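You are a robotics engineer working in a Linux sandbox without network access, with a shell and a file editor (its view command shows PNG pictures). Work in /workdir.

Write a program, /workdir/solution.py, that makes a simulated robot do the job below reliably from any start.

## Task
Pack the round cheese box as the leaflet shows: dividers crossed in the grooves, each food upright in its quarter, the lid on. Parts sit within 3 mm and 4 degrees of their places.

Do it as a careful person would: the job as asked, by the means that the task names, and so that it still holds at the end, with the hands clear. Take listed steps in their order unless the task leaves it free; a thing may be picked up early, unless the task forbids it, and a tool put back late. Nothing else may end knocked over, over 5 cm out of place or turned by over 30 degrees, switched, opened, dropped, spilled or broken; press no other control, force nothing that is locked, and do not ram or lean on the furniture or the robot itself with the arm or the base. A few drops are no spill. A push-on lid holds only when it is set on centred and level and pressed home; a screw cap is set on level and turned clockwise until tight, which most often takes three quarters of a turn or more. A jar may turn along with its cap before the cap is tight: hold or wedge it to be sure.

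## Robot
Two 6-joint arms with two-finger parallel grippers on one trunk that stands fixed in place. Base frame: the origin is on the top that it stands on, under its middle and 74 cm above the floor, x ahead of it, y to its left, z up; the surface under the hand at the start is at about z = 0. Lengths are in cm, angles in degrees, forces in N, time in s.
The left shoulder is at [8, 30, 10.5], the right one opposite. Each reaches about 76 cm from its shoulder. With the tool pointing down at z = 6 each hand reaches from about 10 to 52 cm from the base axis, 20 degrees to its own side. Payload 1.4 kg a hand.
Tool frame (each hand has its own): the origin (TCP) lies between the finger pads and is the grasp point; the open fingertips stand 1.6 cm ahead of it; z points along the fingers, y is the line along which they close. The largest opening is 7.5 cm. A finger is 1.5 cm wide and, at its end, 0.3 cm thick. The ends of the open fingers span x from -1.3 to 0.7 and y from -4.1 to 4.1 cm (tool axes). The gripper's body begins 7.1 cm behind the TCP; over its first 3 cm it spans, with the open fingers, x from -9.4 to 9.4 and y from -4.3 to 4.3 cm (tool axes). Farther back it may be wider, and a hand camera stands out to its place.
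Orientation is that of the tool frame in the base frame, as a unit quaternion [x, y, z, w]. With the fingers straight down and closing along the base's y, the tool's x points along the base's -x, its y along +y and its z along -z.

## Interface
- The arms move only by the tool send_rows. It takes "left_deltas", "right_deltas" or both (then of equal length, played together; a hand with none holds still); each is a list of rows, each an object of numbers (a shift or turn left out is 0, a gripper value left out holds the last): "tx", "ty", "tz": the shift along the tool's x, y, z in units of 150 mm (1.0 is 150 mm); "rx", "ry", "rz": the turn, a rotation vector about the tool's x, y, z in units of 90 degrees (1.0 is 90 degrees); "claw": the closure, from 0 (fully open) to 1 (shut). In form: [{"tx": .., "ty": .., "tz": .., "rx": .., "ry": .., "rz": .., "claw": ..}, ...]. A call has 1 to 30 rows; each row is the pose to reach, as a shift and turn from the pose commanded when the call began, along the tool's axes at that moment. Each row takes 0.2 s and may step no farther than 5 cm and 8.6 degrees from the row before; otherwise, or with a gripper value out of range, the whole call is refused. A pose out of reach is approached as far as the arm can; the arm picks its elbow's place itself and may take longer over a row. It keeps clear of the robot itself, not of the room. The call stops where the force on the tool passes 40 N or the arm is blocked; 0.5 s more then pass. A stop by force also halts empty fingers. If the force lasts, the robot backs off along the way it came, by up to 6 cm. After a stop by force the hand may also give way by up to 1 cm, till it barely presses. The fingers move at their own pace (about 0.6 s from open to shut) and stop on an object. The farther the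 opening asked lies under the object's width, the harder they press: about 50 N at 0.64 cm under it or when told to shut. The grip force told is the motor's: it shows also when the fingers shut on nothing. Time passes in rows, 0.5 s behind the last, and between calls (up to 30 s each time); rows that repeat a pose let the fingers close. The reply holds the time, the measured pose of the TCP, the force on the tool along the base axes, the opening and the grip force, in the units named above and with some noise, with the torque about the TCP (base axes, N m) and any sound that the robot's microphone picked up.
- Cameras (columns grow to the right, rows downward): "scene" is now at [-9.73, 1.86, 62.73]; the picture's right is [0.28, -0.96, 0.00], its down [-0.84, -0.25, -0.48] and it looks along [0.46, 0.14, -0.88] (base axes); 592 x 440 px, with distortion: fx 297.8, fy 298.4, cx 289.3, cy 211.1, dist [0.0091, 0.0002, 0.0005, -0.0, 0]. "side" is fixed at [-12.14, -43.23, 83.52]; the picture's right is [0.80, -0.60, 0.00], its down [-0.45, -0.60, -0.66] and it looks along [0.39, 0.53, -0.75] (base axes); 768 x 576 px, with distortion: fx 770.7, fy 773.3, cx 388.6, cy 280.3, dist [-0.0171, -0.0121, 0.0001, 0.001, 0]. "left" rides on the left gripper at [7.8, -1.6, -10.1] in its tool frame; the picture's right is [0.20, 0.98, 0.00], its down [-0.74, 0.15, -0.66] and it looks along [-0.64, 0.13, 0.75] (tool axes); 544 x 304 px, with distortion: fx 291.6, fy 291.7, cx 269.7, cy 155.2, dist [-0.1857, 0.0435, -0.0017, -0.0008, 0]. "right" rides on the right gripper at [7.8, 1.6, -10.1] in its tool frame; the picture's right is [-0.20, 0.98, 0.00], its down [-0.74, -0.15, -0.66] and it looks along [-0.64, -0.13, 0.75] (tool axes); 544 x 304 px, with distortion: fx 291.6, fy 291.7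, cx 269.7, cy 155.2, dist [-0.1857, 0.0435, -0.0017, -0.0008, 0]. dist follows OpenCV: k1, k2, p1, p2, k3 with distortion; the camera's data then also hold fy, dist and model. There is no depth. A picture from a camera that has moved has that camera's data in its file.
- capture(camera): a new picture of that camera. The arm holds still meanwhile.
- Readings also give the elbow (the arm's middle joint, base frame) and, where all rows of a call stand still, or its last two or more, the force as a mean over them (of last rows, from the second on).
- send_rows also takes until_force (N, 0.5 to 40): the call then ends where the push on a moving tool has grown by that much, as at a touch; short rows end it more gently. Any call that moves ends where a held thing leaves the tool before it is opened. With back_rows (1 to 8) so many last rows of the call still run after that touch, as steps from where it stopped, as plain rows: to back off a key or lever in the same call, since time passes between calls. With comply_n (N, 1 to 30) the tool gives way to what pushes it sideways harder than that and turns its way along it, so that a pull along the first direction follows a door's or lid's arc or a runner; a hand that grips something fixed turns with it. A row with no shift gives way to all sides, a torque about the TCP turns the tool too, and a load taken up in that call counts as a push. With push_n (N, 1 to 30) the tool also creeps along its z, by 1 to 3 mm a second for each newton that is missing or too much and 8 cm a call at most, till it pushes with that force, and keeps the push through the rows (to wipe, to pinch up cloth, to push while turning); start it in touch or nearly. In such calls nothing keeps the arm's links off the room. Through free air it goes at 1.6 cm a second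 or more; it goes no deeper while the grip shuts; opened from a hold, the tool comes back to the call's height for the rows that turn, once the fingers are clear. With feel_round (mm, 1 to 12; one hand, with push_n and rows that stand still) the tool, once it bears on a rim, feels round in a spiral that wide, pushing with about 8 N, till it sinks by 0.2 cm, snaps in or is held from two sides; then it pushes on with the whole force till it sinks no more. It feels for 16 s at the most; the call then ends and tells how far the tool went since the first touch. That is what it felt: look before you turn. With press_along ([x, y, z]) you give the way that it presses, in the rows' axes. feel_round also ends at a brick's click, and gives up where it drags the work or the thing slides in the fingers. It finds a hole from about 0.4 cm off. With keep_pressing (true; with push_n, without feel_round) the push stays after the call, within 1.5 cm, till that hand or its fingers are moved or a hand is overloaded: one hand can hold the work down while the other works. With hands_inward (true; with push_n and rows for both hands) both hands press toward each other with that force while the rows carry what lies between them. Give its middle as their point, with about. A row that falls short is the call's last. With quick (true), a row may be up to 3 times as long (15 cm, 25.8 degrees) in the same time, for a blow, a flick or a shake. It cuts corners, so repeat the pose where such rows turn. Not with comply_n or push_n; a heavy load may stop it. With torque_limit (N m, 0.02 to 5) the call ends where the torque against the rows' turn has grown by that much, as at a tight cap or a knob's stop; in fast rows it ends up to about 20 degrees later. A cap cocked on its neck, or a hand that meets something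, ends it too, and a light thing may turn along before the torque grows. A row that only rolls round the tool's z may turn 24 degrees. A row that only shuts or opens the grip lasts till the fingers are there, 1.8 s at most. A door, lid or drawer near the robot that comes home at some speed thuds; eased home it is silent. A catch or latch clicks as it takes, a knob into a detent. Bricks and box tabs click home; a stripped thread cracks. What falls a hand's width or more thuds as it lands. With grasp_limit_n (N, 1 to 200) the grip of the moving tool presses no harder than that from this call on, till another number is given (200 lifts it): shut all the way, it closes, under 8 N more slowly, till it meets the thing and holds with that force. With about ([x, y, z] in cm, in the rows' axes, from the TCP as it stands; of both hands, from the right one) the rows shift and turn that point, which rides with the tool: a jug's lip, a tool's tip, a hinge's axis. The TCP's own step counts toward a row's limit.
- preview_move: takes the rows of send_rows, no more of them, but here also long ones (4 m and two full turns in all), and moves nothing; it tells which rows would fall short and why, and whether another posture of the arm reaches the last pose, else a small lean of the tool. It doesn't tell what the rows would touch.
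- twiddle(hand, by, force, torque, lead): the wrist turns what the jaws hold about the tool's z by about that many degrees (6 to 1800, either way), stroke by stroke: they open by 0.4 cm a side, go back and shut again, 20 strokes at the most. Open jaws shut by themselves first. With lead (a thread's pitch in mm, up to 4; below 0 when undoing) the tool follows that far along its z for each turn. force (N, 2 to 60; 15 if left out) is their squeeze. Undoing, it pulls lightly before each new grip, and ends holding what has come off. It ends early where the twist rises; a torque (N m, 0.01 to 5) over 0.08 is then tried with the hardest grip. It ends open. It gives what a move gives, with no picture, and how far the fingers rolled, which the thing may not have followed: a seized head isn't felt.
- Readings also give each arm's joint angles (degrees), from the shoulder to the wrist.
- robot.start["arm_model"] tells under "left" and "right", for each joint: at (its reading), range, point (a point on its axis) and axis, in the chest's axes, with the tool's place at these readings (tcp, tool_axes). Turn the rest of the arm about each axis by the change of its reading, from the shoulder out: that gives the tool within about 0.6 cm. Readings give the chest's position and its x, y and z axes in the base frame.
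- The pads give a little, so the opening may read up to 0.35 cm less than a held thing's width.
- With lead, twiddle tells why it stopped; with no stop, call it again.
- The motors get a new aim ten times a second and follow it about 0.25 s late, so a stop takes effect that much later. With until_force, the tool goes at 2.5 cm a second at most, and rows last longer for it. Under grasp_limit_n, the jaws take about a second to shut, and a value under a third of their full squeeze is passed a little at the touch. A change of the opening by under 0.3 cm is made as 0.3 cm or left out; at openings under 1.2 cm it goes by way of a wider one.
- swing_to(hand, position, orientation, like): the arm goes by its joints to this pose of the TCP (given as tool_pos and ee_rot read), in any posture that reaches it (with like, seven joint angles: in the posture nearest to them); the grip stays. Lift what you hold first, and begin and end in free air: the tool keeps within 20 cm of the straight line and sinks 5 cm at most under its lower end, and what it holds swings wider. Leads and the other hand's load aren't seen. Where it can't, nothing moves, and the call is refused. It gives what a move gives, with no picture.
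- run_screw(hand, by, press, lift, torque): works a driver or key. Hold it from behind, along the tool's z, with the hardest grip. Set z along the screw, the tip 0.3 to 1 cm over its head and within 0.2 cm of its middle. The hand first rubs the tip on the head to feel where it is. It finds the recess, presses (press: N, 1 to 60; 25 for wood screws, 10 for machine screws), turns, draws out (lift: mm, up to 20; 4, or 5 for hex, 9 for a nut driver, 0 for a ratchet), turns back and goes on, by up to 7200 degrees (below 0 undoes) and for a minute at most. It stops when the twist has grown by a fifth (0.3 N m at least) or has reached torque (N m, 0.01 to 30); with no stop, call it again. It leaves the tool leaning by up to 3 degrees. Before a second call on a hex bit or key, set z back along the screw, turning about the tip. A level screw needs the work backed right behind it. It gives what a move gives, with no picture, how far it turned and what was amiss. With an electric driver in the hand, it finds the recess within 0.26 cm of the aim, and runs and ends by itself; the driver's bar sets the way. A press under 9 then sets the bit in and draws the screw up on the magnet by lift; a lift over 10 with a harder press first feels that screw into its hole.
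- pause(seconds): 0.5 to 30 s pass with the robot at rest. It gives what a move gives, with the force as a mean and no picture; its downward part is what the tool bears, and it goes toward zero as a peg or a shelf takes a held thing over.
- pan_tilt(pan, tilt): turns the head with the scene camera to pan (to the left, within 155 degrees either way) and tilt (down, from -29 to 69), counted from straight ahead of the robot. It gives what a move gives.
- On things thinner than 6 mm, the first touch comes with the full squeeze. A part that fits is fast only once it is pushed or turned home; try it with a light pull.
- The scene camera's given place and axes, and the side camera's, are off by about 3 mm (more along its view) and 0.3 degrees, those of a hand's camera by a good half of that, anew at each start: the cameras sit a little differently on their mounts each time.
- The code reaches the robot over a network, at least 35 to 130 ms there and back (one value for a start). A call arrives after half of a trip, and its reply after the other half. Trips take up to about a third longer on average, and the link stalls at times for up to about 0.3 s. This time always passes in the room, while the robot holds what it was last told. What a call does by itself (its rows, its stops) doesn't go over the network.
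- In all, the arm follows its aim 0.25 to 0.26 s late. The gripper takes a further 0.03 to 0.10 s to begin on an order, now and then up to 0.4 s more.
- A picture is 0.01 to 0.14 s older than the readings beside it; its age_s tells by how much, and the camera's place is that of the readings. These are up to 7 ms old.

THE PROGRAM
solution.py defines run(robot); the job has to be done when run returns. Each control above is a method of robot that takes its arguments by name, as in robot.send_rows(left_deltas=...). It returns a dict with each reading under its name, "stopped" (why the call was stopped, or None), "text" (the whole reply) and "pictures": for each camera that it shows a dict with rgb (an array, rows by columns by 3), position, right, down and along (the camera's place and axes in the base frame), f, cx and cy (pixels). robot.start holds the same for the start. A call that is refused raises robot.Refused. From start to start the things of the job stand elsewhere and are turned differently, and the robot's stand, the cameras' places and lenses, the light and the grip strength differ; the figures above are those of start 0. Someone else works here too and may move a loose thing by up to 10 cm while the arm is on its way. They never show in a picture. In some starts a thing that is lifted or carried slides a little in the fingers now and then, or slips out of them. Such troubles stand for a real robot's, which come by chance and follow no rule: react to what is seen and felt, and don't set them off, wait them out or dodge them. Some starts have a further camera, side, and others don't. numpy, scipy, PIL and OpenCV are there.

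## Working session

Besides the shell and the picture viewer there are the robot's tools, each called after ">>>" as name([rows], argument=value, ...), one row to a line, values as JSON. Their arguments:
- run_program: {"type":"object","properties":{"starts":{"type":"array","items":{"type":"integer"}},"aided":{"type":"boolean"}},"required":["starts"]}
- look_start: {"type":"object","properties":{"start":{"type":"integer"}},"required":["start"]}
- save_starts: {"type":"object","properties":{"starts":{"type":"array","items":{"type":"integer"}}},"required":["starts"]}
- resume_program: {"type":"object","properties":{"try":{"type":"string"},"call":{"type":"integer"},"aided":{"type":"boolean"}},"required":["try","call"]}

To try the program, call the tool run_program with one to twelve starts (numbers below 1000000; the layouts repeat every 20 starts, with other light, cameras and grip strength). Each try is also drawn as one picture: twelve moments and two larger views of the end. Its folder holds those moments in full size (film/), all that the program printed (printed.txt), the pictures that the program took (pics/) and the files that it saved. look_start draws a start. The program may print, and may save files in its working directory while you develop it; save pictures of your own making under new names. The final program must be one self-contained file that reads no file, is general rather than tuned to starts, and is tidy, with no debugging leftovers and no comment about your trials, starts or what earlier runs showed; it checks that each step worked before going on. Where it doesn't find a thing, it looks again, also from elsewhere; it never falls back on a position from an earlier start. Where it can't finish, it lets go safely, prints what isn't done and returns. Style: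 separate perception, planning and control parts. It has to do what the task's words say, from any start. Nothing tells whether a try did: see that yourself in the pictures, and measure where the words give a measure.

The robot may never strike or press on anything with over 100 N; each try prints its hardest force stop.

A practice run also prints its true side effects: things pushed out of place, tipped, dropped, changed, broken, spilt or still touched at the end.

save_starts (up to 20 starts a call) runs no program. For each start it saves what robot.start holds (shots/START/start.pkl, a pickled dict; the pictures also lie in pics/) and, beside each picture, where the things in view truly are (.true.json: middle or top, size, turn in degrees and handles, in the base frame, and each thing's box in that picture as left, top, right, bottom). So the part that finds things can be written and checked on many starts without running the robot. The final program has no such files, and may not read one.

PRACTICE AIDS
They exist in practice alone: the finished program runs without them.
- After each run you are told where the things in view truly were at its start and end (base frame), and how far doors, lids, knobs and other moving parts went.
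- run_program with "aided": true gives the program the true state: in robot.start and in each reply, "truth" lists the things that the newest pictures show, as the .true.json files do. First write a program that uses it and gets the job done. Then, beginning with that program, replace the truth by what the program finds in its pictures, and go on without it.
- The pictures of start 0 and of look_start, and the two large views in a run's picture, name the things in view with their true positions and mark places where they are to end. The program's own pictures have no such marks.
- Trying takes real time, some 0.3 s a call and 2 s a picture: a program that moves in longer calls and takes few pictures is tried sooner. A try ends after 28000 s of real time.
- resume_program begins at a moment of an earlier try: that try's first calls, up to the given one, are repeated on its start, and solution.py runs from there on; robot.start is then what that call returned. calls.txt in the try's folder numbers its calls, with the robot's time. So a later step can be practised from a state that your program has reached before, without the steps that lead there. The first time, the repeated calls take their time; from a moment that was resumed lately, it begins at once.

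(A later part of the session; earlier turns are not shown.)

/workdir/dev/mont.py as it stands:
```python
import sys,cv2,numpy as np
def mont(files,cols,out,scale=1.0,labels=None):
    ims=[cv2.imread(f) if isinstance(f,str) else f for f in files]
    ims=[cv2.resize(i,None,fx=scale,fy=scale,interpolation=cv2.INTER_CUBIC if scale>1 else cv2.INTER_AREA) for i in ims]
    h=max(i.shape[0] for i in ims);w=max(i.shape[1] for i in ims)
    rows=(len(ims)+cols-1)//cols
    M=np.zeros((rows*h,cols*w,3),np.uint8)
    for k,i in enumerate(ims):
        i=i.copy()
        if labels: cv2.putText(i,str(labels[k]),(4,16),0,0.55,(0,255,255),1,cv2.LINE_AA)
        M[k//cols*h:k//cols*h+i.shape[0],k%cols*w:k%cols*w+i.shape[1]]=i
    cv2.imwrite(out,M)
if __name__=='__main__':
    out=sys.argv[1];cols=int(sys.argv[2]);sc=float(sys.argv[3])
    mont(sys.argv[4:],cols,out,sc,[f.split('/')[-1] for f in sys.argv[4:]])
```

```bash
cd /workdir; sed -n 1,280p src/p5_job.py
```

```text
# ======================================================================================
# The job
# ======================================================================================

GRIPPED = np.array([0.06, 0.3, 0.04, 1.5, 0.4, 1.5])     # how far the fingers move a part as they close
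SET_DOWN = np.array([0.1, 0.1, 0.12, 1, 1, 0.5])         # and as they open
IN_GROOVES = np.array([0.07, 0.04, 0.1, 0.3, 0.3, 0.3])  # how far a divider may be off its seat when let go
DROP = 0.2  # from which a food is let go, so that the floor doesn't hinder its placing
ATTEMPTS = 14


class Job:
    def __init__(self, robot):
        self.belief = Belief(robot.start, {hand: Linkage(robot.start, hand) for hand in HANDS})
        self.vision, self.planner = Vision(robot, self.belief), Planner(self.belief)
        self.arms = {hand: Arm(robot, self.belief, self.planner, hand) for hand in HANDS}
        self.box, self.leaflet, self.parts = Box(), Leaflet(), leaflet_steps()
        self.dividers, self.foods, self.lid = self.parts[:2], self.parts[2:-1], self.parts[-1]
        self.calibrated = set()  # hands that have had a good look at the box
        self.doubtful = set()    # parts that were lost and have been found again only from afar
        self.origins = {}        # where each part was last picked up
        self.inspected = False

    # ---- looking

    def leeway(self, thing):
        """How far the thing may have shifted unnoticed."""
        if self.belief.carrier[thing] in HANDS:
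            return SLIPPED
        return WEDGED if self.belief.carrier[thing] is self.box and thing not in self.foods else NUDGED

    def read(self, view, *subjects, doubt=1.0):
        """Update all that the picture shows; tells for each subject whether it was seen."""
        belief, seen = self.belief, {}
        others = [thing for thing in belief.things()
                  if thing not in (*subjects, self.leaflet, *self.doubtful) and belief.carrier[thing] not in HANDS]
        for thing in sorted([*others, *subjects], key=lambda thing: thing is not self.box):
            seen[thing] = self.vision.observe(view, thing, self.leeway(thing) * doubt * (thing in subjects))
            if seen[thing] is False and thing in subjects:
                seen[thing] = self.vision.observe(view, thing, 3 * self.leeway(thing)) or False
        return [seen[thing] for thing in subjects]

    def look(self, camera, *subjects, **options):
        return self.read(self.vision.capture(camera), *subjects, **options)

    def expect(self, camera, *subjects, **options):
        for thing, seen in zip(subjects, self.look(camera, *subjects, **options)):
            if seen is False and self.belief.carrier[thing] not in HANDS:
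                self.belief.forget(thing)
                raise Setback(f"the {thing.name} is not where it was expected")

    def face(self, hand, target, distance, turn=0, pitch=25):
        """Bring an empty hand's camera to bear on the target; False if that can't be done."""
        viewpoint = None if self.belief.load(hand) else self.planner.viewpoint(hand, target, distance, turn, pitch)
        if viewpoint is not None:
            with suppress(NoRoute):
                self.arms[hand].travel(viewpoint, opening=MAX_OPENING)
                return True
        return False

    def rest(self, hand):
        arm, target = self.arms[hand], self.planner.rest_pose(hand)
        if np.linalg.norm(arm.pose[:3, 3] - target[:3, 3]) > 4:
            arm.travel(target)

    def vantages(self):
        """Pictures of the table: from the head, then from the hands as they go over it."""
        for hand in HANDS:
            self.rest(hand)
        yield self.vision.overview()
        for hand, bearings in (("left", (60, 20, -20, -55)), ("right", (15, 45))):
            for bearing in bearings:
                if self.face(hand, self.belief.linkages[hand].base + 30 * level(bearing), 32):
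                    yield self.vision.capture(hand)
                    yield self.vision.capture("scene")
            self.rest(hand)

    def missing(self):
        return [thing for thing in (self.box, self.leaflet, *self.parts)
                if thing in self.belief.lost or thing not in self.belief.carrier]

    def find(self, view, thing):
        """Look for a missing thing where it last rested, and then everywhere."""
        belief, vision = self.belief, self.vision
        seen_before, dropped = thing in belief.carrier, thing in belief.dropped
        if seen_before and not dropped and vision.observe(view, thing, self.leeway(thing)):
            belief.lost.discard(thing)
        elif seen_before and thing in self.parts:
            if vision.locate([view], thing, vision.spots(thing)):
                self.doubtful.add(thing)
        elif vision.discover(view, thing):
            if thing is self.box:
                self.box.grooves_known = False
                self.calibrated.clear()
            if thing in self.dividers and all(divider in belief.things() for divider in self.dividers):
                vision.tell_dividers_apart(view, *self.dividers)

    def survey(self):
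        """Search for the missing things, and check that the loose ones are where they were."""
        belief = self.belief
        unchecked = [thing for thing in belief.things() if belief.carrier[thing] is None]
        for view in self.vantages():
            for thing in self.missing():
                self.find(view, thing)
            while unchecked:
                thing = unchecked.pop()
                if self.vision.observe(view, thing) is False:
                    belief.forget(thing)
                    self.find(view, thing)
            if not self.missing():
                return
        raise Setback("not to be seen: " + ", ".join(thing.name for thing in self.missing()))

    def calibrate(self, hand):
        """Let the hand look at the box from a few sides, which tells the errors of its readings."""
        self.rest(other_hand(hand))
        for turn, pitch, distance in ((0, 22, 27), (40, 15, 23), (-40, 25, 24)):
            if self.face(hand, self.belief.middle(self.box), distance, turn, pitch):
                self.expect(hand, self.box)
                if not self.box.grooves_known:
                    self.vision.find_grooves(self.vision.capture(hand), self.box)
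        if not self.box.grooves_known:
            raise Setback("the grooves of the box are not to be seen")
        self.calibrated.add(hand)

    def examine(self, part):
        """Tell from several sides how a part has come to rest, and check that from one more."""
        belief, vision = self.belief, self.vision
        middle, spots = belief.middle(part), vision.spots(part)
        hand = self.planner.nearest_hand(middle)
        self.rest(other_hand(hand))
        views = []
        for camera, turn in (("scene", None), (hand, -70), (hand, 70), (hand, 35), (hand, -25)):
            if camera == "scene" or self.face(hand, middle, 26, turn, 15 - abs(turn) / 7):
                views.append(vision.capture(camera))
                self.read(views[-1])
        if vision.locate(views, part, spots[np.linalg.norm((spots - middle)[:, :2], axis=1) < 6]):
            if part in self.dividers:
                vision.find_notch(views, part)
            self.face(hand, belief.middle(part), 16 + part.radius, 20, 25)
            if self.look(hand, part)[0]:
                self.doubtful.discard(part)
                if part in self.dividers:
                    vision.lay_flat(part)
                return
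        vision.mistaken.append((part, middle))
        belief.forget(part)
        raise Setback(f"the {part.name} is not where it seemed to be")

    def inspect(self):
        """Look at the foods in the box from several sides."""
        hand, unseen = self.planner.nearest_hand(self.belief.middle(self.box)), set(self.foods)
        self.rest(other_hand(hand))
        for turn in (70, 0, -70):
            if self.face(hand, self.belief.middle(self.box) + Z, 21, turn, 5):
                box_seen, *seen = self.look(hand, self.box, *self.foods)
                if box_seen is False:
                    raise Setback("the box is not where it was expected")
                unseen -= {food for food, sight in zip(self.foods, seen) if sight}
        for food in unseen:
            self.belief.forget(food)
        if unseen:
            raise Setback("not in its quarter: " + ", ".join(food.name for food in unseen))

    def confirm(self, hand, part):
        """Look from a corner of the cross whether a divider or the lid is home."""
        T = self.belief.place(self.box)
        corner = heading(T[:, 0]) + 45 - heading(T[:3, 3] - self.belief.linkages[hand].base)
        self.face(hand, T[:3, 3], 28, wrap(corner, 90))
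        self.expect(hand, self.box, part)
        if not self.fits(part):
            raise Setback(f"the {part.name} is not home")

    def seat(self, part):
        return self.belief.place(self.box) @ part.seat

    def misfit(self, part):
        """How far the part is from its seat: sideways, in height and in degrees."""
        T = invert(part.seat) @ self.belief.relative(part, self.box)
        turn = abs(wrap(heading(T[:, 0]), part.symmetry)) if part.symmetry else 0
        return np.array([np.hypot(*T[:2, 3]), T[2, 3], np.hypot(tilt_of(T), turn)])

    def fits(self, part, allowance=1.0):
        return (self.misfit(part) < allowance * np.array(part.tolerance)).all()

    def is_in_box(self, part):
        return part in self.belief.things() and self.belief.carrier[part] is self.box

    def is_packed(self, part, allowance=1.0):
        return self.is_in_box(part) and self.fits(part, allowance)

    # ---- taking and releasing a part

    def transfer(self, part, carrier, sigma):
        self.belief.hand_over(part, carrier, sigma)
        self.belief.dropped.discard(part)
        self.box.filled = {divider.yaw for divider in self.dividers if self.is_in_box(divider)}

    def take(self, part, grasp, back, far):
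        """Close in on the part from this far in the direction back, looking on the way, and grip it."""
        belief, arm, hand = self.belief, self.arms[grasp.hand], grasp.hand
        belief.hand_over(part, belief.carrier[part], turn=grasp.turn)

        def target(distance=0.0):
            return pose(p=distance * back) @ belief.place(part) @ grasp.grip

        width, squeeze, sway = grasp.kind.width, grasp.kind.squeeze, grasp.kind.sway
        near = ((apply(belief.place(part), part.hull()) - apply(target(), TIP[None])) @ back).max() + 0.9
        arm.travel(target(far), opening=MAX_OPENING)
        self.expect(hand, part)
        opening = self.planner.opening(hand, target(), part, width)
        arm.slide(target(near), opening=opening)
        self.expect(hand, part, doubt=0.2)
        arm.settle(target(near), (opening - width) / 8)
        arm.slide(target(), 0.8)
        arm.settle(target(), grasp.kind.tolerance)
        blocked = dot(arm.pose[:3, 3] - target()[:3, 3], back) > 0.6
        if blocked or not arm.close(width, squeeze):
            arm.open(opening)
            if belief.carrier[part] not in HANDS:
                belief.forget(part)
            raise Setback(f"the fingers did not get hold of the {part.name}")
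        self.transfer(part, hand, GRIPPED + (0, 0, 0, sway, 0, 0))
        slid = twist(untwist(belief.relative(part, hand) @ grasp.grip) * (1, 0, 1, 0, 1, 0))
        belief.constrain(part, hand, slid, [FREE, 0.02, FREE, sway, FREE, 0.25], grasp.grip)

    def shove(self, divider):
        """Push a lying divider along by one end, so that the fingers may get round it."""
        touch = self.planner.shove(divider)
        if touch is not None:
            arm, frame = self.arms[touch.hand], self.belief.place(divider) @ touch.turn
            T = frame @ touch.grip
            self.rest(other_hand(touch.hand))
            arm.travel(raised(T, self.planner.free_height()), opening=touch.kind.width + divider.play[0])
            arm.slide(raised(T, 1))
            arm.settle(raised(T, 1), 0.15)
            arm.slide(T, 0.5)
            arm.slide(pose(p=-(SHOVE + 0.5) * frame[:3, 0]) @ T, 0.6)
            self.lift(touch.hand)

    def pick(self, part):
        """Grip the part where it rests, if possible in a way that also does for its seat."""
        belief, planner = self.belief, self.planner
        if part in self.doubtful:
            self.examine(part)
        self.origins[part] = origin = belief.place(part)
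        belief.racks = belief.racks or [Rack(belief.place(divider)) for divider in self.dividers]
        grasp = planner.grasp(part, origin, self.seat(part)) or planner.rescue(part, self.seat(part))
        if grasp is None:
            self.doubtful.add(part)
            if part in self.dividers:
                self.shove(part)
            raise Setback(f"no hand could get at the {part.name}")
        self.rest(other_hand(grasp.hand))
        T = origin @ grasp.turn @ grasp.grip
        back = unit(Z - T[2, 1] * T[:3, 1])
        self.take(part, grasp, back, (planner.free_height() + 0.5 - apply(T, TIP[None])[0, 2]) / back[2])

    def lift(self, hand):
        """Rise until the hand and its load are above the things."""
        arm, load = self.arms[hand], self.belief.load(hand)
        low = apply(arm.pose, finger_edges(arm.opening))[:, 2].min()
        if load:
            low = min(low, lowest(load, self.belief.place(load)) - SAG)
        arm.rise(self.planner.free_height() - low)

    def check_hold(self, part, *also):
        """Make sure that the part is still held, and see how it sits in the fingers."""
        hand = self.belief.carrier[part]
        if not self.arms[hand].holds():
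            raise Setback(f"the {part.name} slipped out")
        self.expect(hand, *also, part)

    def is_held_well(self, part):
        return apply(self.belief.relative(self.belief.carrier[part], part), TIP[None])[0, 2] < part.height - 0.6

    def holder(self, part):
        return self.arms[self.belief.carrier[part]]

    def tool_over(self, part, goal, height=0.0):
```

```bash
cd /workdir; sed -n 280,520p src/p5_job.py
```

```text
    def tool_over(self, part, goal, height=0.0):
        """The tool pose that brings the held part to this height over the goal."""
        return raised(goal @ self.belief.relative(self.belief.carrier[part], part), height)

    def carry(self, part, goal, *also):
        height = self.planner.free_height(laden=True) - lowest(part, goal)
        self.holder(part).travel(self.tool_over(part, goal, height))
        self.check_hold(part, *also)

    def let_go(self, part, carrier):
        arm = self.holder(part)
        opening = self.planner.opening(arm.hand, arm.pose, part, arm.span)
        self.transfer(part, carrier, SET_DOWN)
        arm.open(opening)
        self.lift(arm.hand)

    def stand(self, part, carrier, floor):
        """Release the part, which comes to stand upright on a floor of this height."""
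        self.let_go(part, carrier)
        T = self.belief.relative(part, carrier)
        upright = pose(about(Z, heading(T[:, 0])), (*T[:2, 3], floor))
        self.belief.constrain(part, carrier, upright, [FREE, FREE, 0.02, 0.15, 0.15, FREE])

    def set_aside(self, part, place):
        arm, goal = self.holder(part), place @ self.planner.turn_for(part, place)
        self.carry(part, goal)
        arm.slide(self.tool_over(part, goal, DROP), 0.8)
        arm.settle(self.tool_over(part, goal, DROP), 0.15)
        self.stand(part, None, place[2, 3])

    def pass_on(self, part):
        """Hand the part to the other hand, in the air."""
        giver = self.holder(part)
        offer, grasp = self.planner.meeting(part, self.seat(part))
        giver.travel(offer)
        self.check_hold(part)
        self.belief.unsettle(part, GRIPPED)
        self.take(part, grasp, -(self.belief.place(part) @ grasp.turn @ grasp.grip)[:3, 2], STAND_OFF)
        giver.back_off()

    # ---- seating a part

    def place_food(self, food, turn):
        arm = self.holder(food)

        def target(height):
            return self.tool_over(food, self.seat(food) @ turn, height)

        self.carry(food, self.seat(food) @ turn, self.box)
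        arm.slide(target(Box.height - 0.2))
        arm.settle(target(Box.height - 0.2), 0.15)
        self.check_hold(food, self.box)
        arm.slide(target(0.6), 1.0)
        self.look(arm.hand, self.box)
        arm.settle(target(DROP), 0.06)
        self.stand(food, self.box, Box.floor)
        self.look(arm.hand, self.box, food)

    def line_up(self, part, turn, witness="scene"):
        """Hold a divider or the lid exactly over its seat, just short of entering."""
        arm = self.holder(part)

        def target():
            return self.tool_over(part, self.seat(part) @ turn, part.entry - part.seat[2, 3] + 0.5)

        arm.slide(target())
        self.check_hold(part, self.box)
        self.look(witness, self.box, part)
        arm.settle(target(), 0.07)
        if arm.miss(target()) > 0.35:
            raise Setback(f"the {part.name} could not be lined up")

    def witness(self, divider):
        """A camera that sees the held divider from the side, as that of the holding hand does not."""
        belief, hand = self.belief, other_hand(self.belief.carrier[divider])
        middle, normal = belief.middle(divider), belief.place(divider)[:3, 1]
        if abs(unit(belief.head[:3, 3] - middle) @ normal) > 0.35 and self.look("scene", divider)[0]:
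            return "scene"
        broadside = wrap(heading(normal) - heading(middle - belief.linkages[hand].base), 180)
        return hand if self.face(hand, middle - 3 * Z, 28, broadside, 35) else "scene"

    def enter(self, divider, turn, witness):
        """Lower the divider until its corners are in the grooves; False if it catches."""
        entry = divider.entry - Box.floor
        self.belief.unsettle(divider, SLIPPED)
        self.look(witness, self.box, divider)
        self.line_up(divider, turn, witness)
        self.holder(divider).slide(self.tool_over(divider, self.seat(divider) @ turn, entry - 1), 0.5)
        self.check_hold(divider, self.box)
        self.look(witness, self.box, divider)
        _, height, angle = self.misfit(divider)
        return height < entry - 0.5 and angle < 2.5

    def place_divider(self, divider, turn):
        arm = self.holder(divider)
        self.carry(divider, self.seat(divider) @ turn, self.box)
        self.expect("scene", self.box)
        witness = self.witness(divider)
        for force in (5, 8, 12):
            if self.enter(divider, turn, witness):
                arm.push(self.tool_over(divider, self.seat(divider) @ turn), force)
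                self.look(arm.hand, self.box, divider)
            if self.misfit(divider)[1] < divider.height / 4:
                self.let_go(divider, self.box)
                self.belief.put(divider, divider.seat, IN_GROOVES, self.box)
                self.rest(other_hand(arm.hand))
                self.confirm(arm.hand, divider)
                self.belief.put(divider, divider.seat, IN_GROOVES, self.box)
                return
            self.lift(arm.hand)
        raise Setback(f"the {divider.name} did not go into its grooves")

    def lid_is_on(self):
        return (self.misfit(self.lid) < (self.lid.tolerance[0], 0.6, 3)).all()

    def place_lid(self, lid, turn):
        self.carry(lid, self.seat(lid) @ turn, self.box)
        self.expect("scene", self.box)
        for force in (20, 25, 30):
            self.line_up(lid, turn)
            self.press_lid(self.tool_over(lid, self.seat(lid) @ turn), force)
            if self.lid_is_on():
                self.leave_lid()
                return
        raise Setback("the lid did not go on")

    def press_lid(self, home, force):
        arm = self.holder(self.lid)
        arm.push(home, force)
        self.look(arm.hand, self.lid)

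    def leave_lid(self):
        hand = self.belief.carrier[self.lid]
        self.let_go(self.lid, self.box)
        self.confirm(hand, self.lid)

    def pack(self, part):
        """Bring the part to its seat; where one grip won't do, by way of a tray or of the other hand."""
        belief, planner = self.belief, self.planner
        place = self.place_food if part in self.foods else self.place_lid if part is self.lid else self.place_divider
        for _ in range(4):
            if belief.carrier[part] not in HANDS:
                self.pick(part)
            if part is self.lid and self.lid_is_on():
                self.press_lid(raised(self.holder(part).pose, -self.misfit(part)[1]), 32)
                return self.leave_lid()
            self.lift(belief.carrier[part])
            self.rest(other_hand(belief.carrier[part]))
            self.check_hold(part)
            if part in self.dividers:
                self.look("scene", part)
            turn = planner.turn_for(part, self.seat(part))
            if turn is not None and (self.is_held_well(part) or not part.stands):
                return place(part, turn)
            spot = None
            if part.stands:
                spot = planner.relay(part, self.seat(part), self.origins[part], self.vision.bare_spots(part))
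            if spot is None:
                self.pass_on(part)
            else:
                self.set_aside(part, spot)
        raise Setback(f"the {part.name} can't be brought to its place")

    # ---- the whole job

    def withdraw(self):
        """Take both hands away from whatever they were doing, and note what they have lost."""
        belief = self.belief
        for hand, arm in self.arms.items():
            if belief.load(hand) and not arm.holds():
                belief.forget(belief.load(hand))
        for hand, arm in self.arms.items():
            if not belief.load(hand) and np.linalg.norm(belief.relative(hand, other_hand(hand))[:3, 3]) < STAND_OFF + 1:
                arm.back_off()
            if not (belief.load(hand) is self.lid and self.lid_is_on()):
                with suppress(Setback):
                    self.lift(hand)

    def work(self):
        """Do whatever is still to be done."""
        self.withdraw()
        if self.missing() or not any(self.belief.load(hand) for hand in HANDS):
            self.survey()
        for hand in reversed(HANDS):
            if hand not in self.calibrated and not self.belief.load(hand):
                self.calibrate(hand)
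        for part in self.dividers + self.foods:
            if not (self.is_packed(part) if part in self.dividers else self.is_in_box(part)):
                self.pack(part)
                self.planner.variety = 0
        if not self.inspected:
            for allowance in (0.7, 0.8, 1.0):
                self.inspect()
                astray = [food for food in self.foods if not self.fits(food, allowance)]
                if not astray:
                    break
                for food in astray:
                    self.pack(food)
            self.inspected = True
        if not self.is_packed(self.lid):
            self.pack(self.lid)
        for hand in HANDS:
            self.rest(hand)
        self.expect("scene", self.lid)

    def give_up(self):
        """Put back whatever is held, lowering it until it touches, and tell what is left undone."""
        undone = [part.name for part in self.parts if not self.is_packed(part, 1.2)]
        print("Not done:", ", ".join(undone) or "the last check")
        for hand, arm in self.arms.items():
            load = self.belief.load(hand)
            if load:
                with suppress(Setback):
                    self.lift(hand)
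                    self.carry(load, self.origins[load])
                with suppress(Setback):
                    arm.push(raised(arm.pose, TRAY_FLOOR - lowest(load, self.belief.place(load))), 3)
                with suppress(Setback):
                    self.let_go(load, None)
            with suppress(Setback):
                self.lift(hand)
                self.rest(hand)

    def run(self):
        for arm in self.arms.values():
            yaw = tool_angles(arm.pose)[0]
            arm.slide(tool_pose(arm.pose[:3, 3] - 14 * level(yaw) + 2 * Z, yaw, 10), 3)
        for _ in range(ATTEMPTS):
            try:
                self.work()
                return
            except Setback as setback:
                print(f"Setback: {setback}")
                self.planner.variety += 0.3
        self.give_up()


def run(robot):
    Job(robot).run()
```

```bash
cd /workdir; cat dev/harness.py; cat dev/show.sh; cat dev/mv.py; cat dev/rp.py; cat dev/build.py; ls runs | tail -30; ls runs/023_start156 | head -20; head -60 runs/023_start156/dev.txt
```

```text
# ---------------- dev harness (not part of the final program)
import pickle, time, traceback, functools
TN={'box':'round cheese box','divider with its notch up':'notched divider A','divider with its notch down':'notched divider B','cheddar':'waxed cheddar truckle','crackers':'cracker stack','goat cheese':'herb goat cheese','jar':'fig chutney jar','lid':'round box lid','leaflet':'picnic cheese box leaflet'}
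def _sn(t): return {'divider with its notch up':'A','divider with its notch down':'B','goat cheese':'goat'}.get(t.name,t.name)
def _v(a,d=2): return '['+' '.join('%.*f'%(d,x) for x in a)+']'
def _T(T):
    return _v(T[:3,3])+'y%.1f p%.1f r%.1f'%tool_angles(T)
class _Dev:
    f=None;log=[];job=None;npic=0;im=None;truth={};depth=0;t=0;ncall=0
def _L(*a):
    print(' '*_Dev.depth+' '.join(map(str,a)),file=_Dev.f,flush=True)
class _Robot:
    def __init__(s,r):
        s.r=r;s.start=r.start;s.Refused=r.Refused;_Dev.log.append(('start',{},r.start));s.note(r.start)
    def note(s,o):
        _Dev.t=o.get('time',_Dev.t)
        if o.get('truth'):
            for x in o['truth']['things'] if isinstance(o['truth'],dict) else o['truth']:
                n=x['name']
                if n=='notched divider': n+=' A' if x['tilt']<90 else ' B'
                _Dev.truth[n]=x
    def __getattr__(s,n):
        f=getattr(s.r,n)
        def g(**k):
            _Dev.ncall+=1
            try: o=f(**k)
            except s.Refused as e:
                _L('REFUSED',n,e);raise
            _Dev.log.append((n,k,o));s.note(o)
            if n=='send_rows':
                h='left' if 'left_deltas' in k else 'right';rows=k[h+'_deltas']
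                extra=[l for l in o['text'].split('\n') if any(w in l for w in ('sound','heard','reach','short','thud','click'))]
                _L('#%d t%.0f'%(_Dev.ncall,o['time']),h[0],len(rows),'rows',{a:b for a,b in k.items() if 'deltas' not in a} or '',rows[0].get('claw',''),'rd',_T(read_tool(o,h)),'F',_v(o[h+'_wrist_force'],0),'w',o[h+'_grip_width'],o[h+'_finger_force'],o['stopped'] or '',extra or '')
            return o
        return g
def _flush():
    if _Dev.im is not None: cv2.imwrite('v%03d.jpg'%_Dev.npic,_Dev.im,[1,92]);_Dev.im=None
def _wrap(cls,name,after=None):
    f=getattr(cls,name)
    @functools.wraps(f)
    def g(s,*a,**k):
        _L('>',name,*[_sn(x) if isinstance(x,Thing) else x if isinstance(x,(str,float,int)) else _T(x) if getattr(x,'shape',0)==(4,4) else '%s %s'%(x.hand,_T(x.grip)) if isinstance(x,Grasp) else '' for x in a])
        _Dev.depth+=1
        try: r=f(s,*a,**k)
        except Setback as e:
            if not hasattr(e,'told'): e.told=1;_L('SETBACK',e)
            raise
        finally: _Dev.depth-=1
        if after: after(s,r,*a)
        return r
    setattr(cls,name,g)
_view=Vision.view
def _view2(s,c,p):
    _flush();_Dev.npic+=1;v=_view(s,c,p);im=p['rgb'][...,::-1].copy();im[v.free==0]=im[v.free==0]//4*3
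    _Dev.im=cv2.resize(im,None,fx=1.5,fy=1.5,interpolation=cv2.INTER_CUBIC);_L('PIC',_Dev.npic,c,'#%d'%_Dev.ncall);return v
Vision.view=_view2
_run=Search.run
def _run2(s,*a):
    _Dev.fit=(s,_run(s,*a));return _Dev.fit[1]
Search.run=_run2
def _true(t):
    x=_Dev.truth.get(TN[t.name])
    return x and (np.array(x['centre']),x['yaw'],x['tilt'])
def _rel(t):
    j=_Dev.job;B=j.belief
    if j.box not in B.carrier or t is j.leaflet or t not in B.carrier: return ''
    T=B.relative(t,j.box) if t is not j.box else B.place(t);c=apply(T,Z[None]*t.height/2)[0];s='est %s tilt%.1f'%(_v(c),tilt_of(T))+(' yaw%.1f'%heading(T[:,0]) if t.symmetry or t is j.box else '')
    a,b=_true(t),_true(j.box)
    if a and b:
        if t is j.box: s+=' TRUE %s yaw%s'%(_v(a[0],1),a[1])
        else: s+=' err %s tilt%s'%(_v(c-(a[0]-b[0]*(1,1,0))@B.place(j.box)[:3,:3]),a[2])
    return s
_obs=Vision.observe
def _obs2(s,view,thing,doubt=np.zeros(6)):
    _Dev.fit=(None,None);r=_obs(s,view,thing,doubt);se,f=_Dev.fit
    if f is not None:
        e=se.model(f.pose)[0];q=view.project(f.pose,e[:,:3]);q=q[view.shows(q)]
        for a in q: cv2.circle(_Dev.im,tuple(np.round((a+.5)*1.5-.5).astype(int)),0 if r else 1,(0,255,0) if r else (0,0,255),-1)
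        off=untwist(invert(se.expected)@f.pose)
        if doubt.any() or not r: _L('  obs',_sn(thing),'ok' if r else 'FAIL','n%d q%.2f c%.2f'%(f.edges_seen,f.edges_found,f.colour),'off',_v(off[:3]),_v(off[3:],1),_rel(thing))
    elif doubt.any(): _L('  obs',_sn(thing),'out of view')
    return r
Vision.observe=_obs2
def _found(name,k):
    f=getattr(Vision,name)
    def g(s,*a):
        r=f(s,*a);thing=a[1];view=a[0][-1] if k else a[0]
        if r:
            e=s.search(view,thing);q=view.project(e.expected,e.model(e.expected)[0][:,:3])
            for a in q[view.shows(q)]: cv2.circle(_Dev.im,tuple(np.round((a+.5)*1.5-.5).astype(int)),0,(255,0,255),-1)
        _L('  '+name.upper(),_sn(thing),r and _v(s.belief.middle(thing))+_v(s.belief.place(thing)[:3,2]),r and _rel(thing));return r
    setattr(Vision,name,g)
_found('discover',0);_found('locate',1)
_rt=Planner.route
def _rt2(s,hand,a,b,step):
    t0=time.process_time();T=_rt(s,hand,a,b,step);sh=s.shortfall(hand,np.concatenate([a[None],T]))
    if sh>.15 or time.process_time()-t0>.4: _L('ROUTE short %.2f cpu %.1f'%(sh,time.process_time()-t0))
    return T
Planner.route=_rt2
for _n in ('travel','slide','open','close','push','back_off'): _wrap(Arm,_n)
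_wrap(Arm,'settle',lambda s,r,T,*a:_L('  settled',_v(s.pose[:3,3]-T[:3,3]),_v(untwist(invert(T)@s.pose)[3:],1)))
for _n in [n for n in vars(Job) if callable(getattr(Job,n)) and n not in ('__init__','look','expect','middle','tool_over','goal','misfit','run','is_packed','rest','face','missing','stands_loose','fits','seat','turn_for','vantages','check_hold','lift','is_in_box','transfer','holder','is_held_well','lid_is_on','find','leeway','read','way_in')]:
    _wrap(Job,_n,(lambda s,r,p,*a:(_L('PACKED',_sn(p),_v(s.misfit(p)),_rel(p)),_Dev.sum.append('%s %.2f/%.2f/%.1f'%(_sn(p)[:2],*s.misfit(p))))) if _n=='pack' else None)
def run(robot):
    _Dev.f=open('dev.txt','w');_Dev.log=[];_Dev.sum=[];_Dev.joint=[];_Dev.npic=_Dev.ncall=_Dev.depth=0;_Dev.truth={};t0=time.process_time()
    try:
        _Dev.job=Job(_Robot(robot));_Dev.job.run()
    except Exception:
        _L(traceback.format_exc());print(traceback.format_exc()[-120:])
    finally:
        _flush();B=_Dev.job.belief
        for k in B.slots:
            if isinstance(k,tuple): _L(k,_v(B.value(k,None)))
        print(' '.join(_Dev.sum),'t%.0f cpu%.0f pics%d calls%d'%(_Dev.t,time.process_time()-t0,_Dev.npic,_Dev.ncall))
        pickle.dump(_Dev.log,open('log.pkl','wb'))
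#!/bin/bash
# show.sh run from-pattern [lines]
grep -v "^(" /workdir/runs/$1/dev.txt | grep -v "> slide\|> open\|> travel\|> close\|^  File\|^    [a-z_ ].*self\.\|~~" | awk "/$2/{p=1} p" | cut -c1-185 | head -${3:-100}
import sys
from mont import mont
run=sys.argv[1];ids=[]
for a in sys.argv[4:]:
    ids+=list(range(int(a.split('-')[0]),int(a.split('-')[-1])+1))
mont(['/workdir/runs/%s/v%03d.jpg'%(run,i) for i in ids],int(sys.argv[2]),'/workdir/dev/m0.png',float(sys.argv[3]),ids)
"state(run, call): job (with the CURRENT code's classes) just before that call, and the log"
import pickle,os,numpy as np,sol
class Stop(BaseException): pass
def _raw(run,upto):
    log=pickle.load(open(f'/workdir/runs/{run}/log.pkl','rb'))
    src=open(f'/workdir/runs/{run}/solution.py').read();code=src.split('# ---------------- dev harness')[0]
    ns={'_L':lambda *a:0,'_sn':lambda t:t.name,'_v':lambda *a:'','_Dev':type('D',(),{'log':log})};exec(code,ns)
    if "open('log.pkl','wb'))" in src: exec(src.split("open('log.pkl','wb'))")[1],ns)
    class R:
        start=log[0][2];i=0
        class Refused(Exception): pass
        def __getattr__(s,n):
            def g(**k):
                if R.i+1>=upto or R.i+1>=len(log): raise Stop
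                R.i+=1;assert log[R.i][0]==n,(R.i,n,log[R.i][0]);return log[R.i][2]
            return g
    ns['print']=lambda *a:0
    job=ns['_Dev'].job=ns['Job'](R())
    try: job.run()
    except Stop: pass
    return job,log
def state(run,call):
    fn=f'/tmp/st_{run}_{call}.pkl'
    if not os.path.exists(fn):
        job,log=_raw(run,call)
        for o in [job,job.belief,job.vision,job.planner,job.box,job.leaflet,*job.parts,*job.arms.values(),*job.belief.linkages.values(),*getattr(job.belief,"trays",[]),*getattr(job.belief,"racks",[])]:
            o.__class__=getattr(sol,type(o).__name__)
            if hasattr(o,'robot'): o.robot=None
        pickle.dump((job,log[call][2]),open(fn,'wb'))
    job,o=pickle.load(open(fn,'rb'))
    for old,new in zip(job.parts,sol.leaflet_steps()): vars(old).update(vars(new))
    return job,o
def draw(view,B,V,thing,rgb,name=None,im=None):
    import cv2
    im=cv2.resize(rgb[...,::-1],None,fx=1.5,fy=1.5,interpolation=cv2.INTER_CUBIC) if im is None else im
    e=V.search(view,thing);q=view.project(e.expected,e.model(e.expected)[0][:,:3])
    for a in q[view.shows(q)]: cv2.circle(im,tuple(np.round((a+.5)*1.5-.5).astype(int)),1,(255,0,255),-1)
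    if name: cv2.imwrite(name,im)
    return im
import glob,sys
src=''.join(open(f).read() for f in sorted(glob.glob('/workdir/src/p*.py'))).rstrip()+'\n'
open('/workdir/dev/sol.py','w').write(src)
if len(sys.argv)>1:
    if sys.argv[1]!='final':
        for f in sys.argv[1:]: src+='\n\n'+open(f'/workdir/dev/{f}.py').read()
    open('/workdir/solution.py','w').write(src)
020_start105
020_start108
020_start109
020_start110
021_start104
021_start105
021_start108
021_start109
021_start111
021_start112
021_start116
021_start117
022_start107
022_start111
022_start112
022_start117
022_start118
022_start119
023_start150
023_start151
023_start152
023_start153
023_start154
023_start155
023_start156
023_start157
023_start158
023_start159
023_start167
023_start168
calls.txt
dev.txt
film
film.png
log.pkl
pics
printed.txt
solution.py
v001.jpg
v002.jpg
v003.jpg
v004.jpg
v005.jpg
v006.jpg
v007.jpg
v008.jpg
v009.jpg
v010.jpg
v011.jpg
v012.jpg
> slide [25.45 29.69 12.55]y-0.0 p10.0 r0.0 3
 #1 t2 l 9 rows   rd [25.78 29.61 12.99]y-0.4 p11.1 r0.2 F [1 -0 1] w 7.5 0.1  
> slide [25.33 -29.61 13.51]y0.0 p10.0 r0.0 3
 #2 t5 r 9 rows   rd [25.91 -29.65 13.98]y0.0 p11.6 r0.0 F [2 -1 1] w 7.5 0.0  
> work
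 > withdraw
 > survey
  > travel [-6.36 68.04 15.00]y108.0 p20.0 r0.0
   #3 t9 l 17 rows   rd [23.04 55.28 15.43]y56.2 p16.8 r0.2 F [-1 -3 -1] w 7.5 0.1  
   #4 t13 l 17 rows   rd [-6.57 68.49 15.98]y107.8 p22.2 r-0.1 F [1 0 1] w 7.5 0.1  
  > travel [30.00 -30.00 30.00]y0.0 p50.0 r0.0
   #5 t16 r 11 rows   rd [30.08 -29.97 30.61]y0.1 p51.2 r-0.2 F [0 1 -1] w 7.5 0.1  
  PIC 1 scene #6
    obs box ok n315 q0.82 c0.84 off [-0.00 -0.00 0.11] [-0.1 -0.1 0.0] est [31.65 10.71 2.80] tilt0.0 yaw-90.0 TRUE [31.2 10.3 2.8] yaw-85.0
    DISCOVER box [31.65 10.71 2.80][0.00 0.00 1.00] est [31.65 10.71 2.80] tilt0.0 yaw-90.0 TRUE [31.2 10.3 2.8] yaw-85.0
    obs leaflet ok n64 q1.00 c0.65 off [0.00 -0.02 0.58] [0.1 0.1 0.0] 
    DISCOVER leaflet [50.67 10.02 13.25][-0.00 -0.00 1.00] 
    obs A ok n142 q0.96 c0.75 off [0.00 -0.00 -0.07] [-0.0 0.0 -0.0] est [25.18 13.18 2.60] tilt0.0 yaw-0.3 err [-0.02 4.58 0.00] tilt0
    DISCOVER A [44.63 -14.52 2.60][0.00 -0.00 1.00] est [25.18 13.18 2.60] tilt0.0 yaw-0.3 err [-0.02 4.58 0.00] tilt0
    obs B ok n142 q0.99 c0.75 off [0.12 0.29 -0.04] [0.0 0.0 -2.9] est [25.17 13.17 2.60] tilt0.0 yaw-0.1 err [-0.03 0.07 0.00] tilt180
    DISCOVER B [44.57 -14.49 2.60][0.00 -0.00 1.00] est [25.17 13.17 2.60] tilt0.0 yaw-0.1 err [-0.03 0.07 0.00] tilt180
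    obs cheddar ok n54 q1.00 c0.86 off [0.00 0.03 0.11] [-0.1 0.0 0.0] est [30.13 -7.50 2.26] tilt0.0 err [0.03 0.10 -0.04] tilt0
    DISCOVER cheddar [23.89 -19.45 2.26][0.00 -0.00 1.00] est [30.13 -7.50 2.26] tilt0.0 err [0.03 0.10 -0.04] tilt0
    obs crackers ok n104 q0.74 c0.77 off [-0.00 -0.01 0.06] [0.2 0.0 0.0] est [20.11 -7.48 2.42] tilt0.0 err [0.00 0.02 -0.07] tilt0
    DISCOVER crackers [23.91 -9.42 2.43][-0.00 0.00 1.00] est [20.11 -7.48 2.42] tilt0.0 err [0.00 0.02 -0.07] tilt0
    obs goat ok n70 q0.91 c0.79 off [-0.00 -0.01 -0.66] [-0.4 -0.1 -0.0] est [30.19 1.23 2.15] tilt0.0 err [0.09 0.13 -0.05] tilt0
    DISCOVER goat [32.66 -19.53 2.15][0.00 -0.00 1.00] est [30.19 1.23 2.15] tilt0.0 err [0.09 0.13 -0.05] tilt0
    obs jar ok n104 q0.74 c0.87 off [0.00 -0.06 0.20] [-0.4 -0.0 0.0] est [20.19 1.31 2.53] tilt0.0 err [0.09 0.11 -0.06] tilt0
    DISCOVER jar [32.73 -9.52 2.54][0.00 -0.00 1.00] est [20.19 1.31 2.53] tilt0.0 err [0.09 0.11 -0.06] tilt0
    obs lid ok n368 q0.87 c0.77 off [0.00 -0.00 0.23] [0.2 0.1 -0.0] est [-25.29 4.00 2.41] tilt0.0 err [-0.09 0.10 0.00] tilt0
    DISCOVER lid [35.40 35.92 2.40][-0.00 -0.00 1.00] est [-25.29 4.00 2.41] tilt0.0 err [-0.09 0.10 0.00] tilt0
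 > calibrate right
  > travel [25.68 3.18 13.90]y58.0 p22.0 r0.0
   #7 t26 r 21 rows  0.0 rd [25.93 3.44 14.71]y57.7 p23.7 r0.2 F [-1 -2 -1] w 7.5 0.1  
  PIC 2 right #8
    obs box ok n222 q0.90 c0.91 off [1.36 -0.35 -1.40] [-1.1 -1.9 -0.5] est [31.40 10.63 2.80] tilt0.0 yaw-90.0 TRUE [31.2 10.3 2.8] yaw-85.0
  PIC 3 right #9
  > travel [31.62 5.35 12.00]y98.0 p15.0 r0.0
   #10 t30 r 12 rows  0.0 rd [31.59 4.68 11.98]y97.5 p14.4 r0.4 F [-2 -2 -2] w 7.5 0.0  
  PIC 4 right #11
    obs box ok n331 q0.86 c0.90 off [-0.00 0.17 -0.04] [-0.1 0.3 -0.1] est [31.40 10.63 2.80] tilt0.0 yaw-84.9 TRUE [31.2 10.3 2.8] yaw-85.0
  > travel [24.03 8.91 11.56]y18.0 p25.0 r0.0
   #12 t36 r 21 rows  0.0 rd [24.25 8.47 11.24]y18.4 p24.4 r-0.6 F [0 2 1] w 7.5 0.1  
  PIC 5 right #13
    obs box ok n348 q0.83 c0.89 off [0.07 -0.08 0.14] [0.2 0.0 0.0] est [31.41 10.66 2.80] tilt0.0 yaw-84.8 TRUE [31.2 10.3 2.8] yaw-85.0
 > calibrate left
  > travel [30.00 -30.00 30.00]y0.0 p50.0 r0.0
   #14 t42 r 25 rows   rd [30.06 -30.38 29.67]y-0.2 p49.2 r0.2 F [1 2 1] w 7.5 0.1  
  > travel [23.44 15.58 14.01]y-37.2 p22.0 r0.0
   #15 t47 l 22 rows  0.0 rd [32.69 46.71 16.59]y33.3 p22.6 r-0.1 F [2 3 1] w 7.5 0.0  
   #16 t52 l 22 rows  0.0 rd [23.87 15.38 14.50]y-36.6 p23.2 r0.1 F [2 -0 1] w 7.5 0.1  
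  PIC 6 left #17
    obs box ok n300 q0.94 c0.96 off [2.30 -1.26 0.39] [-0.1 -3.9 -0.9] est [31.42 10.68 2.80] tilt0.0 yaw-84.7 TRUE [31.2 10.3 2.8] yaw-85.0
  > travel [26.21 9.86 12.11]y2.8 p15.0 r0.0
   #18 t56 l 11 rows  0.0 rd [25.38 8.18 12.66]y3.3 p15.2 r-4.7 F [-1 2 -2] w 7.5 0.0  
  PIC 7 left #19
    obs box ok n329 q0.86 c0.93 off [-0.05 0.12 -0.17] [0.1 0.1 0.0] est [31.42 10.69 2.80] tilt0.1 yaw-84.7 TRUE [31.2 10.3 2.8] yaw-85.0
  > travel [29.11 17.91 11.67]y-77.2 p25.0 r0.0
   #20 t62 l 21 rows  0.0 rd [28.96 16.67 12.37]y-78.5 p29.3 r1.7 F [1 -1 1] w 7.5 0.1  
  PIC 8 left #21
```

```bash
cd /workdir/dev; ./show.sh 023_start156 "> pack" 60; python mv.py 023_start156 2 0.8 1 9 10 11
```

```text
 > pack A
  > pick A
    #22 t68 l 22 rows   rd [30.23 54.25 15.13]y21.4 p24.9 r-1.9 F [-2 -3 -3] w 7.5 0.1  
    #23 t72 l 21 rows   rd [-7.17 69.60 15.68]y108.7 p23.5 r-3.1 F [1 -2 -1] w 7.5 0.0  
   > take A right [1.80 0.00 3.69]y0.0 p30.0 r0.0  4.816003388962827
     #24 t78 r 24 rows  0.0 rd [44.60 -13.15 8.90]y89.6 p30.0 r0.3 F [-3 -1 -0] w 7.5 0.1  
    PIC 9 right #25
      obs A ok n42 q0.93 c0.62 off [0.00 -0.03 -0.01] [0.0 -0.0 -0.0] est [26.33 10.83 2.55] tilt0.1 yaw174.7 err [0.44 4.58 -0.03] tilt0
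     #26 t80 r 4 rows  0.6799999999999999 rd [44.43 -13.00 7.00]y89.5 p29.4 r0.9 F [0 -0 1] w 2.4 0.0  
    PIC 10 right #27
      obs A ok n50 q0.92 c0.60 off [0.00 -0.01 -0.01] [0.0 -0.0 -0.1] est [26.35 10.84 2.56] tilt0.1 yaw174.7 err [0.46 4.60 -0.03] tilt0
    > settle [44.64 -12.75 7.06]y90.0 p30.0 r-0.0 0.25
      settled [0.10 -0.04 0.09] [0.0 0.1 -0.1]
     #28 t82 r 7 rows   rd [44.42 -12.97 3.99]y89.4 p29.3 r1.0 F [0 0 1] w 2.4 0.0  
    > settle [44.64 -12.75 4.06]y90.0 p30.0 r-0.0 0.13
      settled [-0.06 -0.03 0.07] [-0.1 0.3 0.0]
     #29 t85 r 7 rows {'grasp_limit_n': 40} 1.0 rd [44.34 -12.97 3.65]y89.3 p29.4 r1.3 F [1 -0 1] w 0.36 33.9  
     #30 t86 r 1 rows   rd [44.34 -12.97 3.65]y89.3 p29.4 r1.3 F [1 -0 -0] w 0.36 33.8  
   #31 t88 r 10 rows   rd [44.24 -13.06 11.46]y89.1 p29.2 r1.6 F [-1 -0 -2] w 0.36 34.1  
  PIC 11 right #32
    obs B FAIL n39 q0.31 c0.24 off [-0.01 0.10 0.01] [0.1 0.0 0.1] est [26.34 10.84 2.56] tilt0.1 yaw-5.3 err [0.04 0.22 -7.83] tilt179
    obs A ok n37 q0.71 c0.85 off [-0.11 0.05 0.17] [0.1 0.6 -0.1] est [26.37 10.71 10.41] tilt0.8 yaw174.8 err [0.48 4.47 7.81] tilt0
  PIC 12 scene #33
    obs B FAIL n142 q0.79 c0.14 off [0.00 -0.05 -0.11] [-0.0 0.1 -0.1] est [26.34 10.84 2.57] tilt0.1 yaw-5.3 err [0.04 0.22 -7.82] tilt179
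    obs A ok n75 q1.00 c0.96 off [-0.01 -0.05 0.06] [-0.1 -0.2 -0.0] est [26.37 10.72 10.42] tilt0.8 yaw174.8 err [0.48 4.49 7.83] tilt0
  > place_divider A [0.00 0.00 0.00]y-0.0 p0.0 r180.0
   > carry A [31.41 10.68 0.50]y-84.7 p0.0 r-179.9 box
     #34 t94 r 21 rows   rd [31.13 12.14 11.74]y95.2 p29.6 r0.1 F [-1 -2 -1] w 0.36 34.2  
    PIC 13 right #35
      obs box ok n192 q0.93 c0.89 off [-0.13 -0.16 0.07] [-0.0 0.0 -0.0] est [31.41 10.68 2.80] tilt0.1 yaw-84.7 TRUE [31.2 10.3 2.8] yaw-85.0
      obs A ok n37 q0.86 c0.88 off [0.08 -0.01 -0.11] [0.1 -0.5 -0.0] est [0.00 0.11 10.48] tilt0.2 yaw-179.9 err [-25.89 -6.12 7.89] tilt0
   PIC 14 scene #36
     obs box ok n298 q0.60 c0.79 off [0.13 0.18 -0.31] [0.0 0.0 -1.1] est [31.40 10.66 2.80] tilt0.1 yaw-84.6 TRUE [31.2 10.3 2.8] yaw-85.0
   > witness A
    PIC 15 scene #37
      obs B FAIL n23 q0.54 c0.30 off [-0.00 -0.02 -0.01] [-0.0 -0.0 0.0] est [26.34 10.84 2.56] tilt0.1 yaw-5.3 err [26.44 10.82 -7.94] tilt180
      obs A ok n88 q0.86 c0.87 off [0.12 -0.06 0.01] [0.0 -0.7 -0.0] est [-0.04 0.11 10.49] tilt0.2 yaw-179.9 err [-25.93 -6.10 7.90] tilt0
   > enter A [0.00 0.00 0.00]y-0.0 p0.0 r180.0 scene
    PIC 16 scene #38
      obs box ok n299 q0.60 c0.79 off [0.08 0.21 -0.35] [0.1 0.0 -1.1] est [31.39 10.64 2.80] tilt0.1 yaw-84.6 TRUE [31.2 10.3 2.8] yaw-85.0
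      obs B FAIL n23 q0.49 c0.29 off [0.00 -0.02 -0.02] [-0.0 -0.0 0.0] est [26.33 10.84 2.56] tilt0.1 yaw-5.3 err [26.43 10.82 -7.94] tilt180
      obs A ok n88 q0.85 c0.90 off [0.09 -0.05 -0.00] [0.0 -0.8 -0.0] est [-0.08 0.11 10.53] tilt0.8 yaw-179.9 err [-25.98 -6.10 7.93] tilt0
    > line_up A [0.00 0.00 0.00]y-0.0 p0.0 r180.0 scene
      #39 t98 r 5 rows   rd [31.13 12.04 8.57]y94.9 p29.0 r0.5 F [0 -1 -1] w 0.36 35.2  
     PIC 17 right #40
       obs box ok n240 q0.89 c0.82 off [-0.05 -0.05 0.04] [-0.1 0.0 0.1] est [31.39 10.64 2.80] tilt0.1 yaw-84.6 TRUE [31.2 10.3 2.8] yaw-85.0
       obs A ok n37 q0.79 c0.89 off [0.05 -0.01 -0.17] [0.1 0.6 -0.0] est [0.02 0.07 7.24] tilt0.3 yaw-179.9 err [-25.87 -6.14 4.64] tilt0
     PIC 18 scene #41
       obs box ok n285 q0.59 c0.79 off [0.09 0.22 -0.42] [0.0 -0.1 -1.3] est [31.38 10.63 2.80] tilt0.1 yaw-84.6 TRUE [31.2 10.3 2.8] yaw-85.0
       obs A ok n87 q0.89 c0.86 off [-0.03 0.07 0.22] [-0.1 -0.0 0.0] est [0.02 0.07 7.27] tilt0.2 yaw-179.9 err [-25.88 -6.13 4.67] tilt0
     > settle [31.22 12.38 8.67]y95.5 p29.3 r-0.2 0.07
       #42 t100 r 2 rows   rd [31.19 12.08 8.92]y94.9 p29.0 r0.4 F [4 5 1] w 0.36 34.6  
       #43 t101 r 2 rows   rd [31.14 12.05 8.58]y95.0 p28.9 r0.2 F [2 2 1] w 0.36 34.3  
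       #44 t102 r 2 rows   rd [31.13 12.01 8.55]y94.9 p28.8 r0.3 F [0 0 -1] w 0.36 34.3  
       #45 t103 r 2 rows   rd [31.15 12.05 8.68]y94.9 p28.9 r0.4 F [-0 -0 -2] w 0.36 34.3  
       settled [0.01 -0.03 -0.12] [-0.1 0.2 0.1]
     #46 t105 r 6 rows   rd [31.15 12.14 7.47]y95.1 p29.2 r0.2 F [1 1 1] w 0.36 34.4  
    PIC 19 right #47
      obs box ok n253 q0.87 c0.85 off [-0.01 -0.02 0.02] [-0.0 0.0 -0.1] est [31.38 10.63 2.80] tilt0.1 yaw-84.6 TRUE [31.2 10.3 2.8] yaw-85.0
      obs A ok n37 q0.86 c0.85 off [0.02 -0.00 -0.07] [0.1 0.3 -0.0] est [-0.05 0.10 6.09] tilt0.1 yaw-179.9 err [-25.94 -6.10 3.50] tilt0
```

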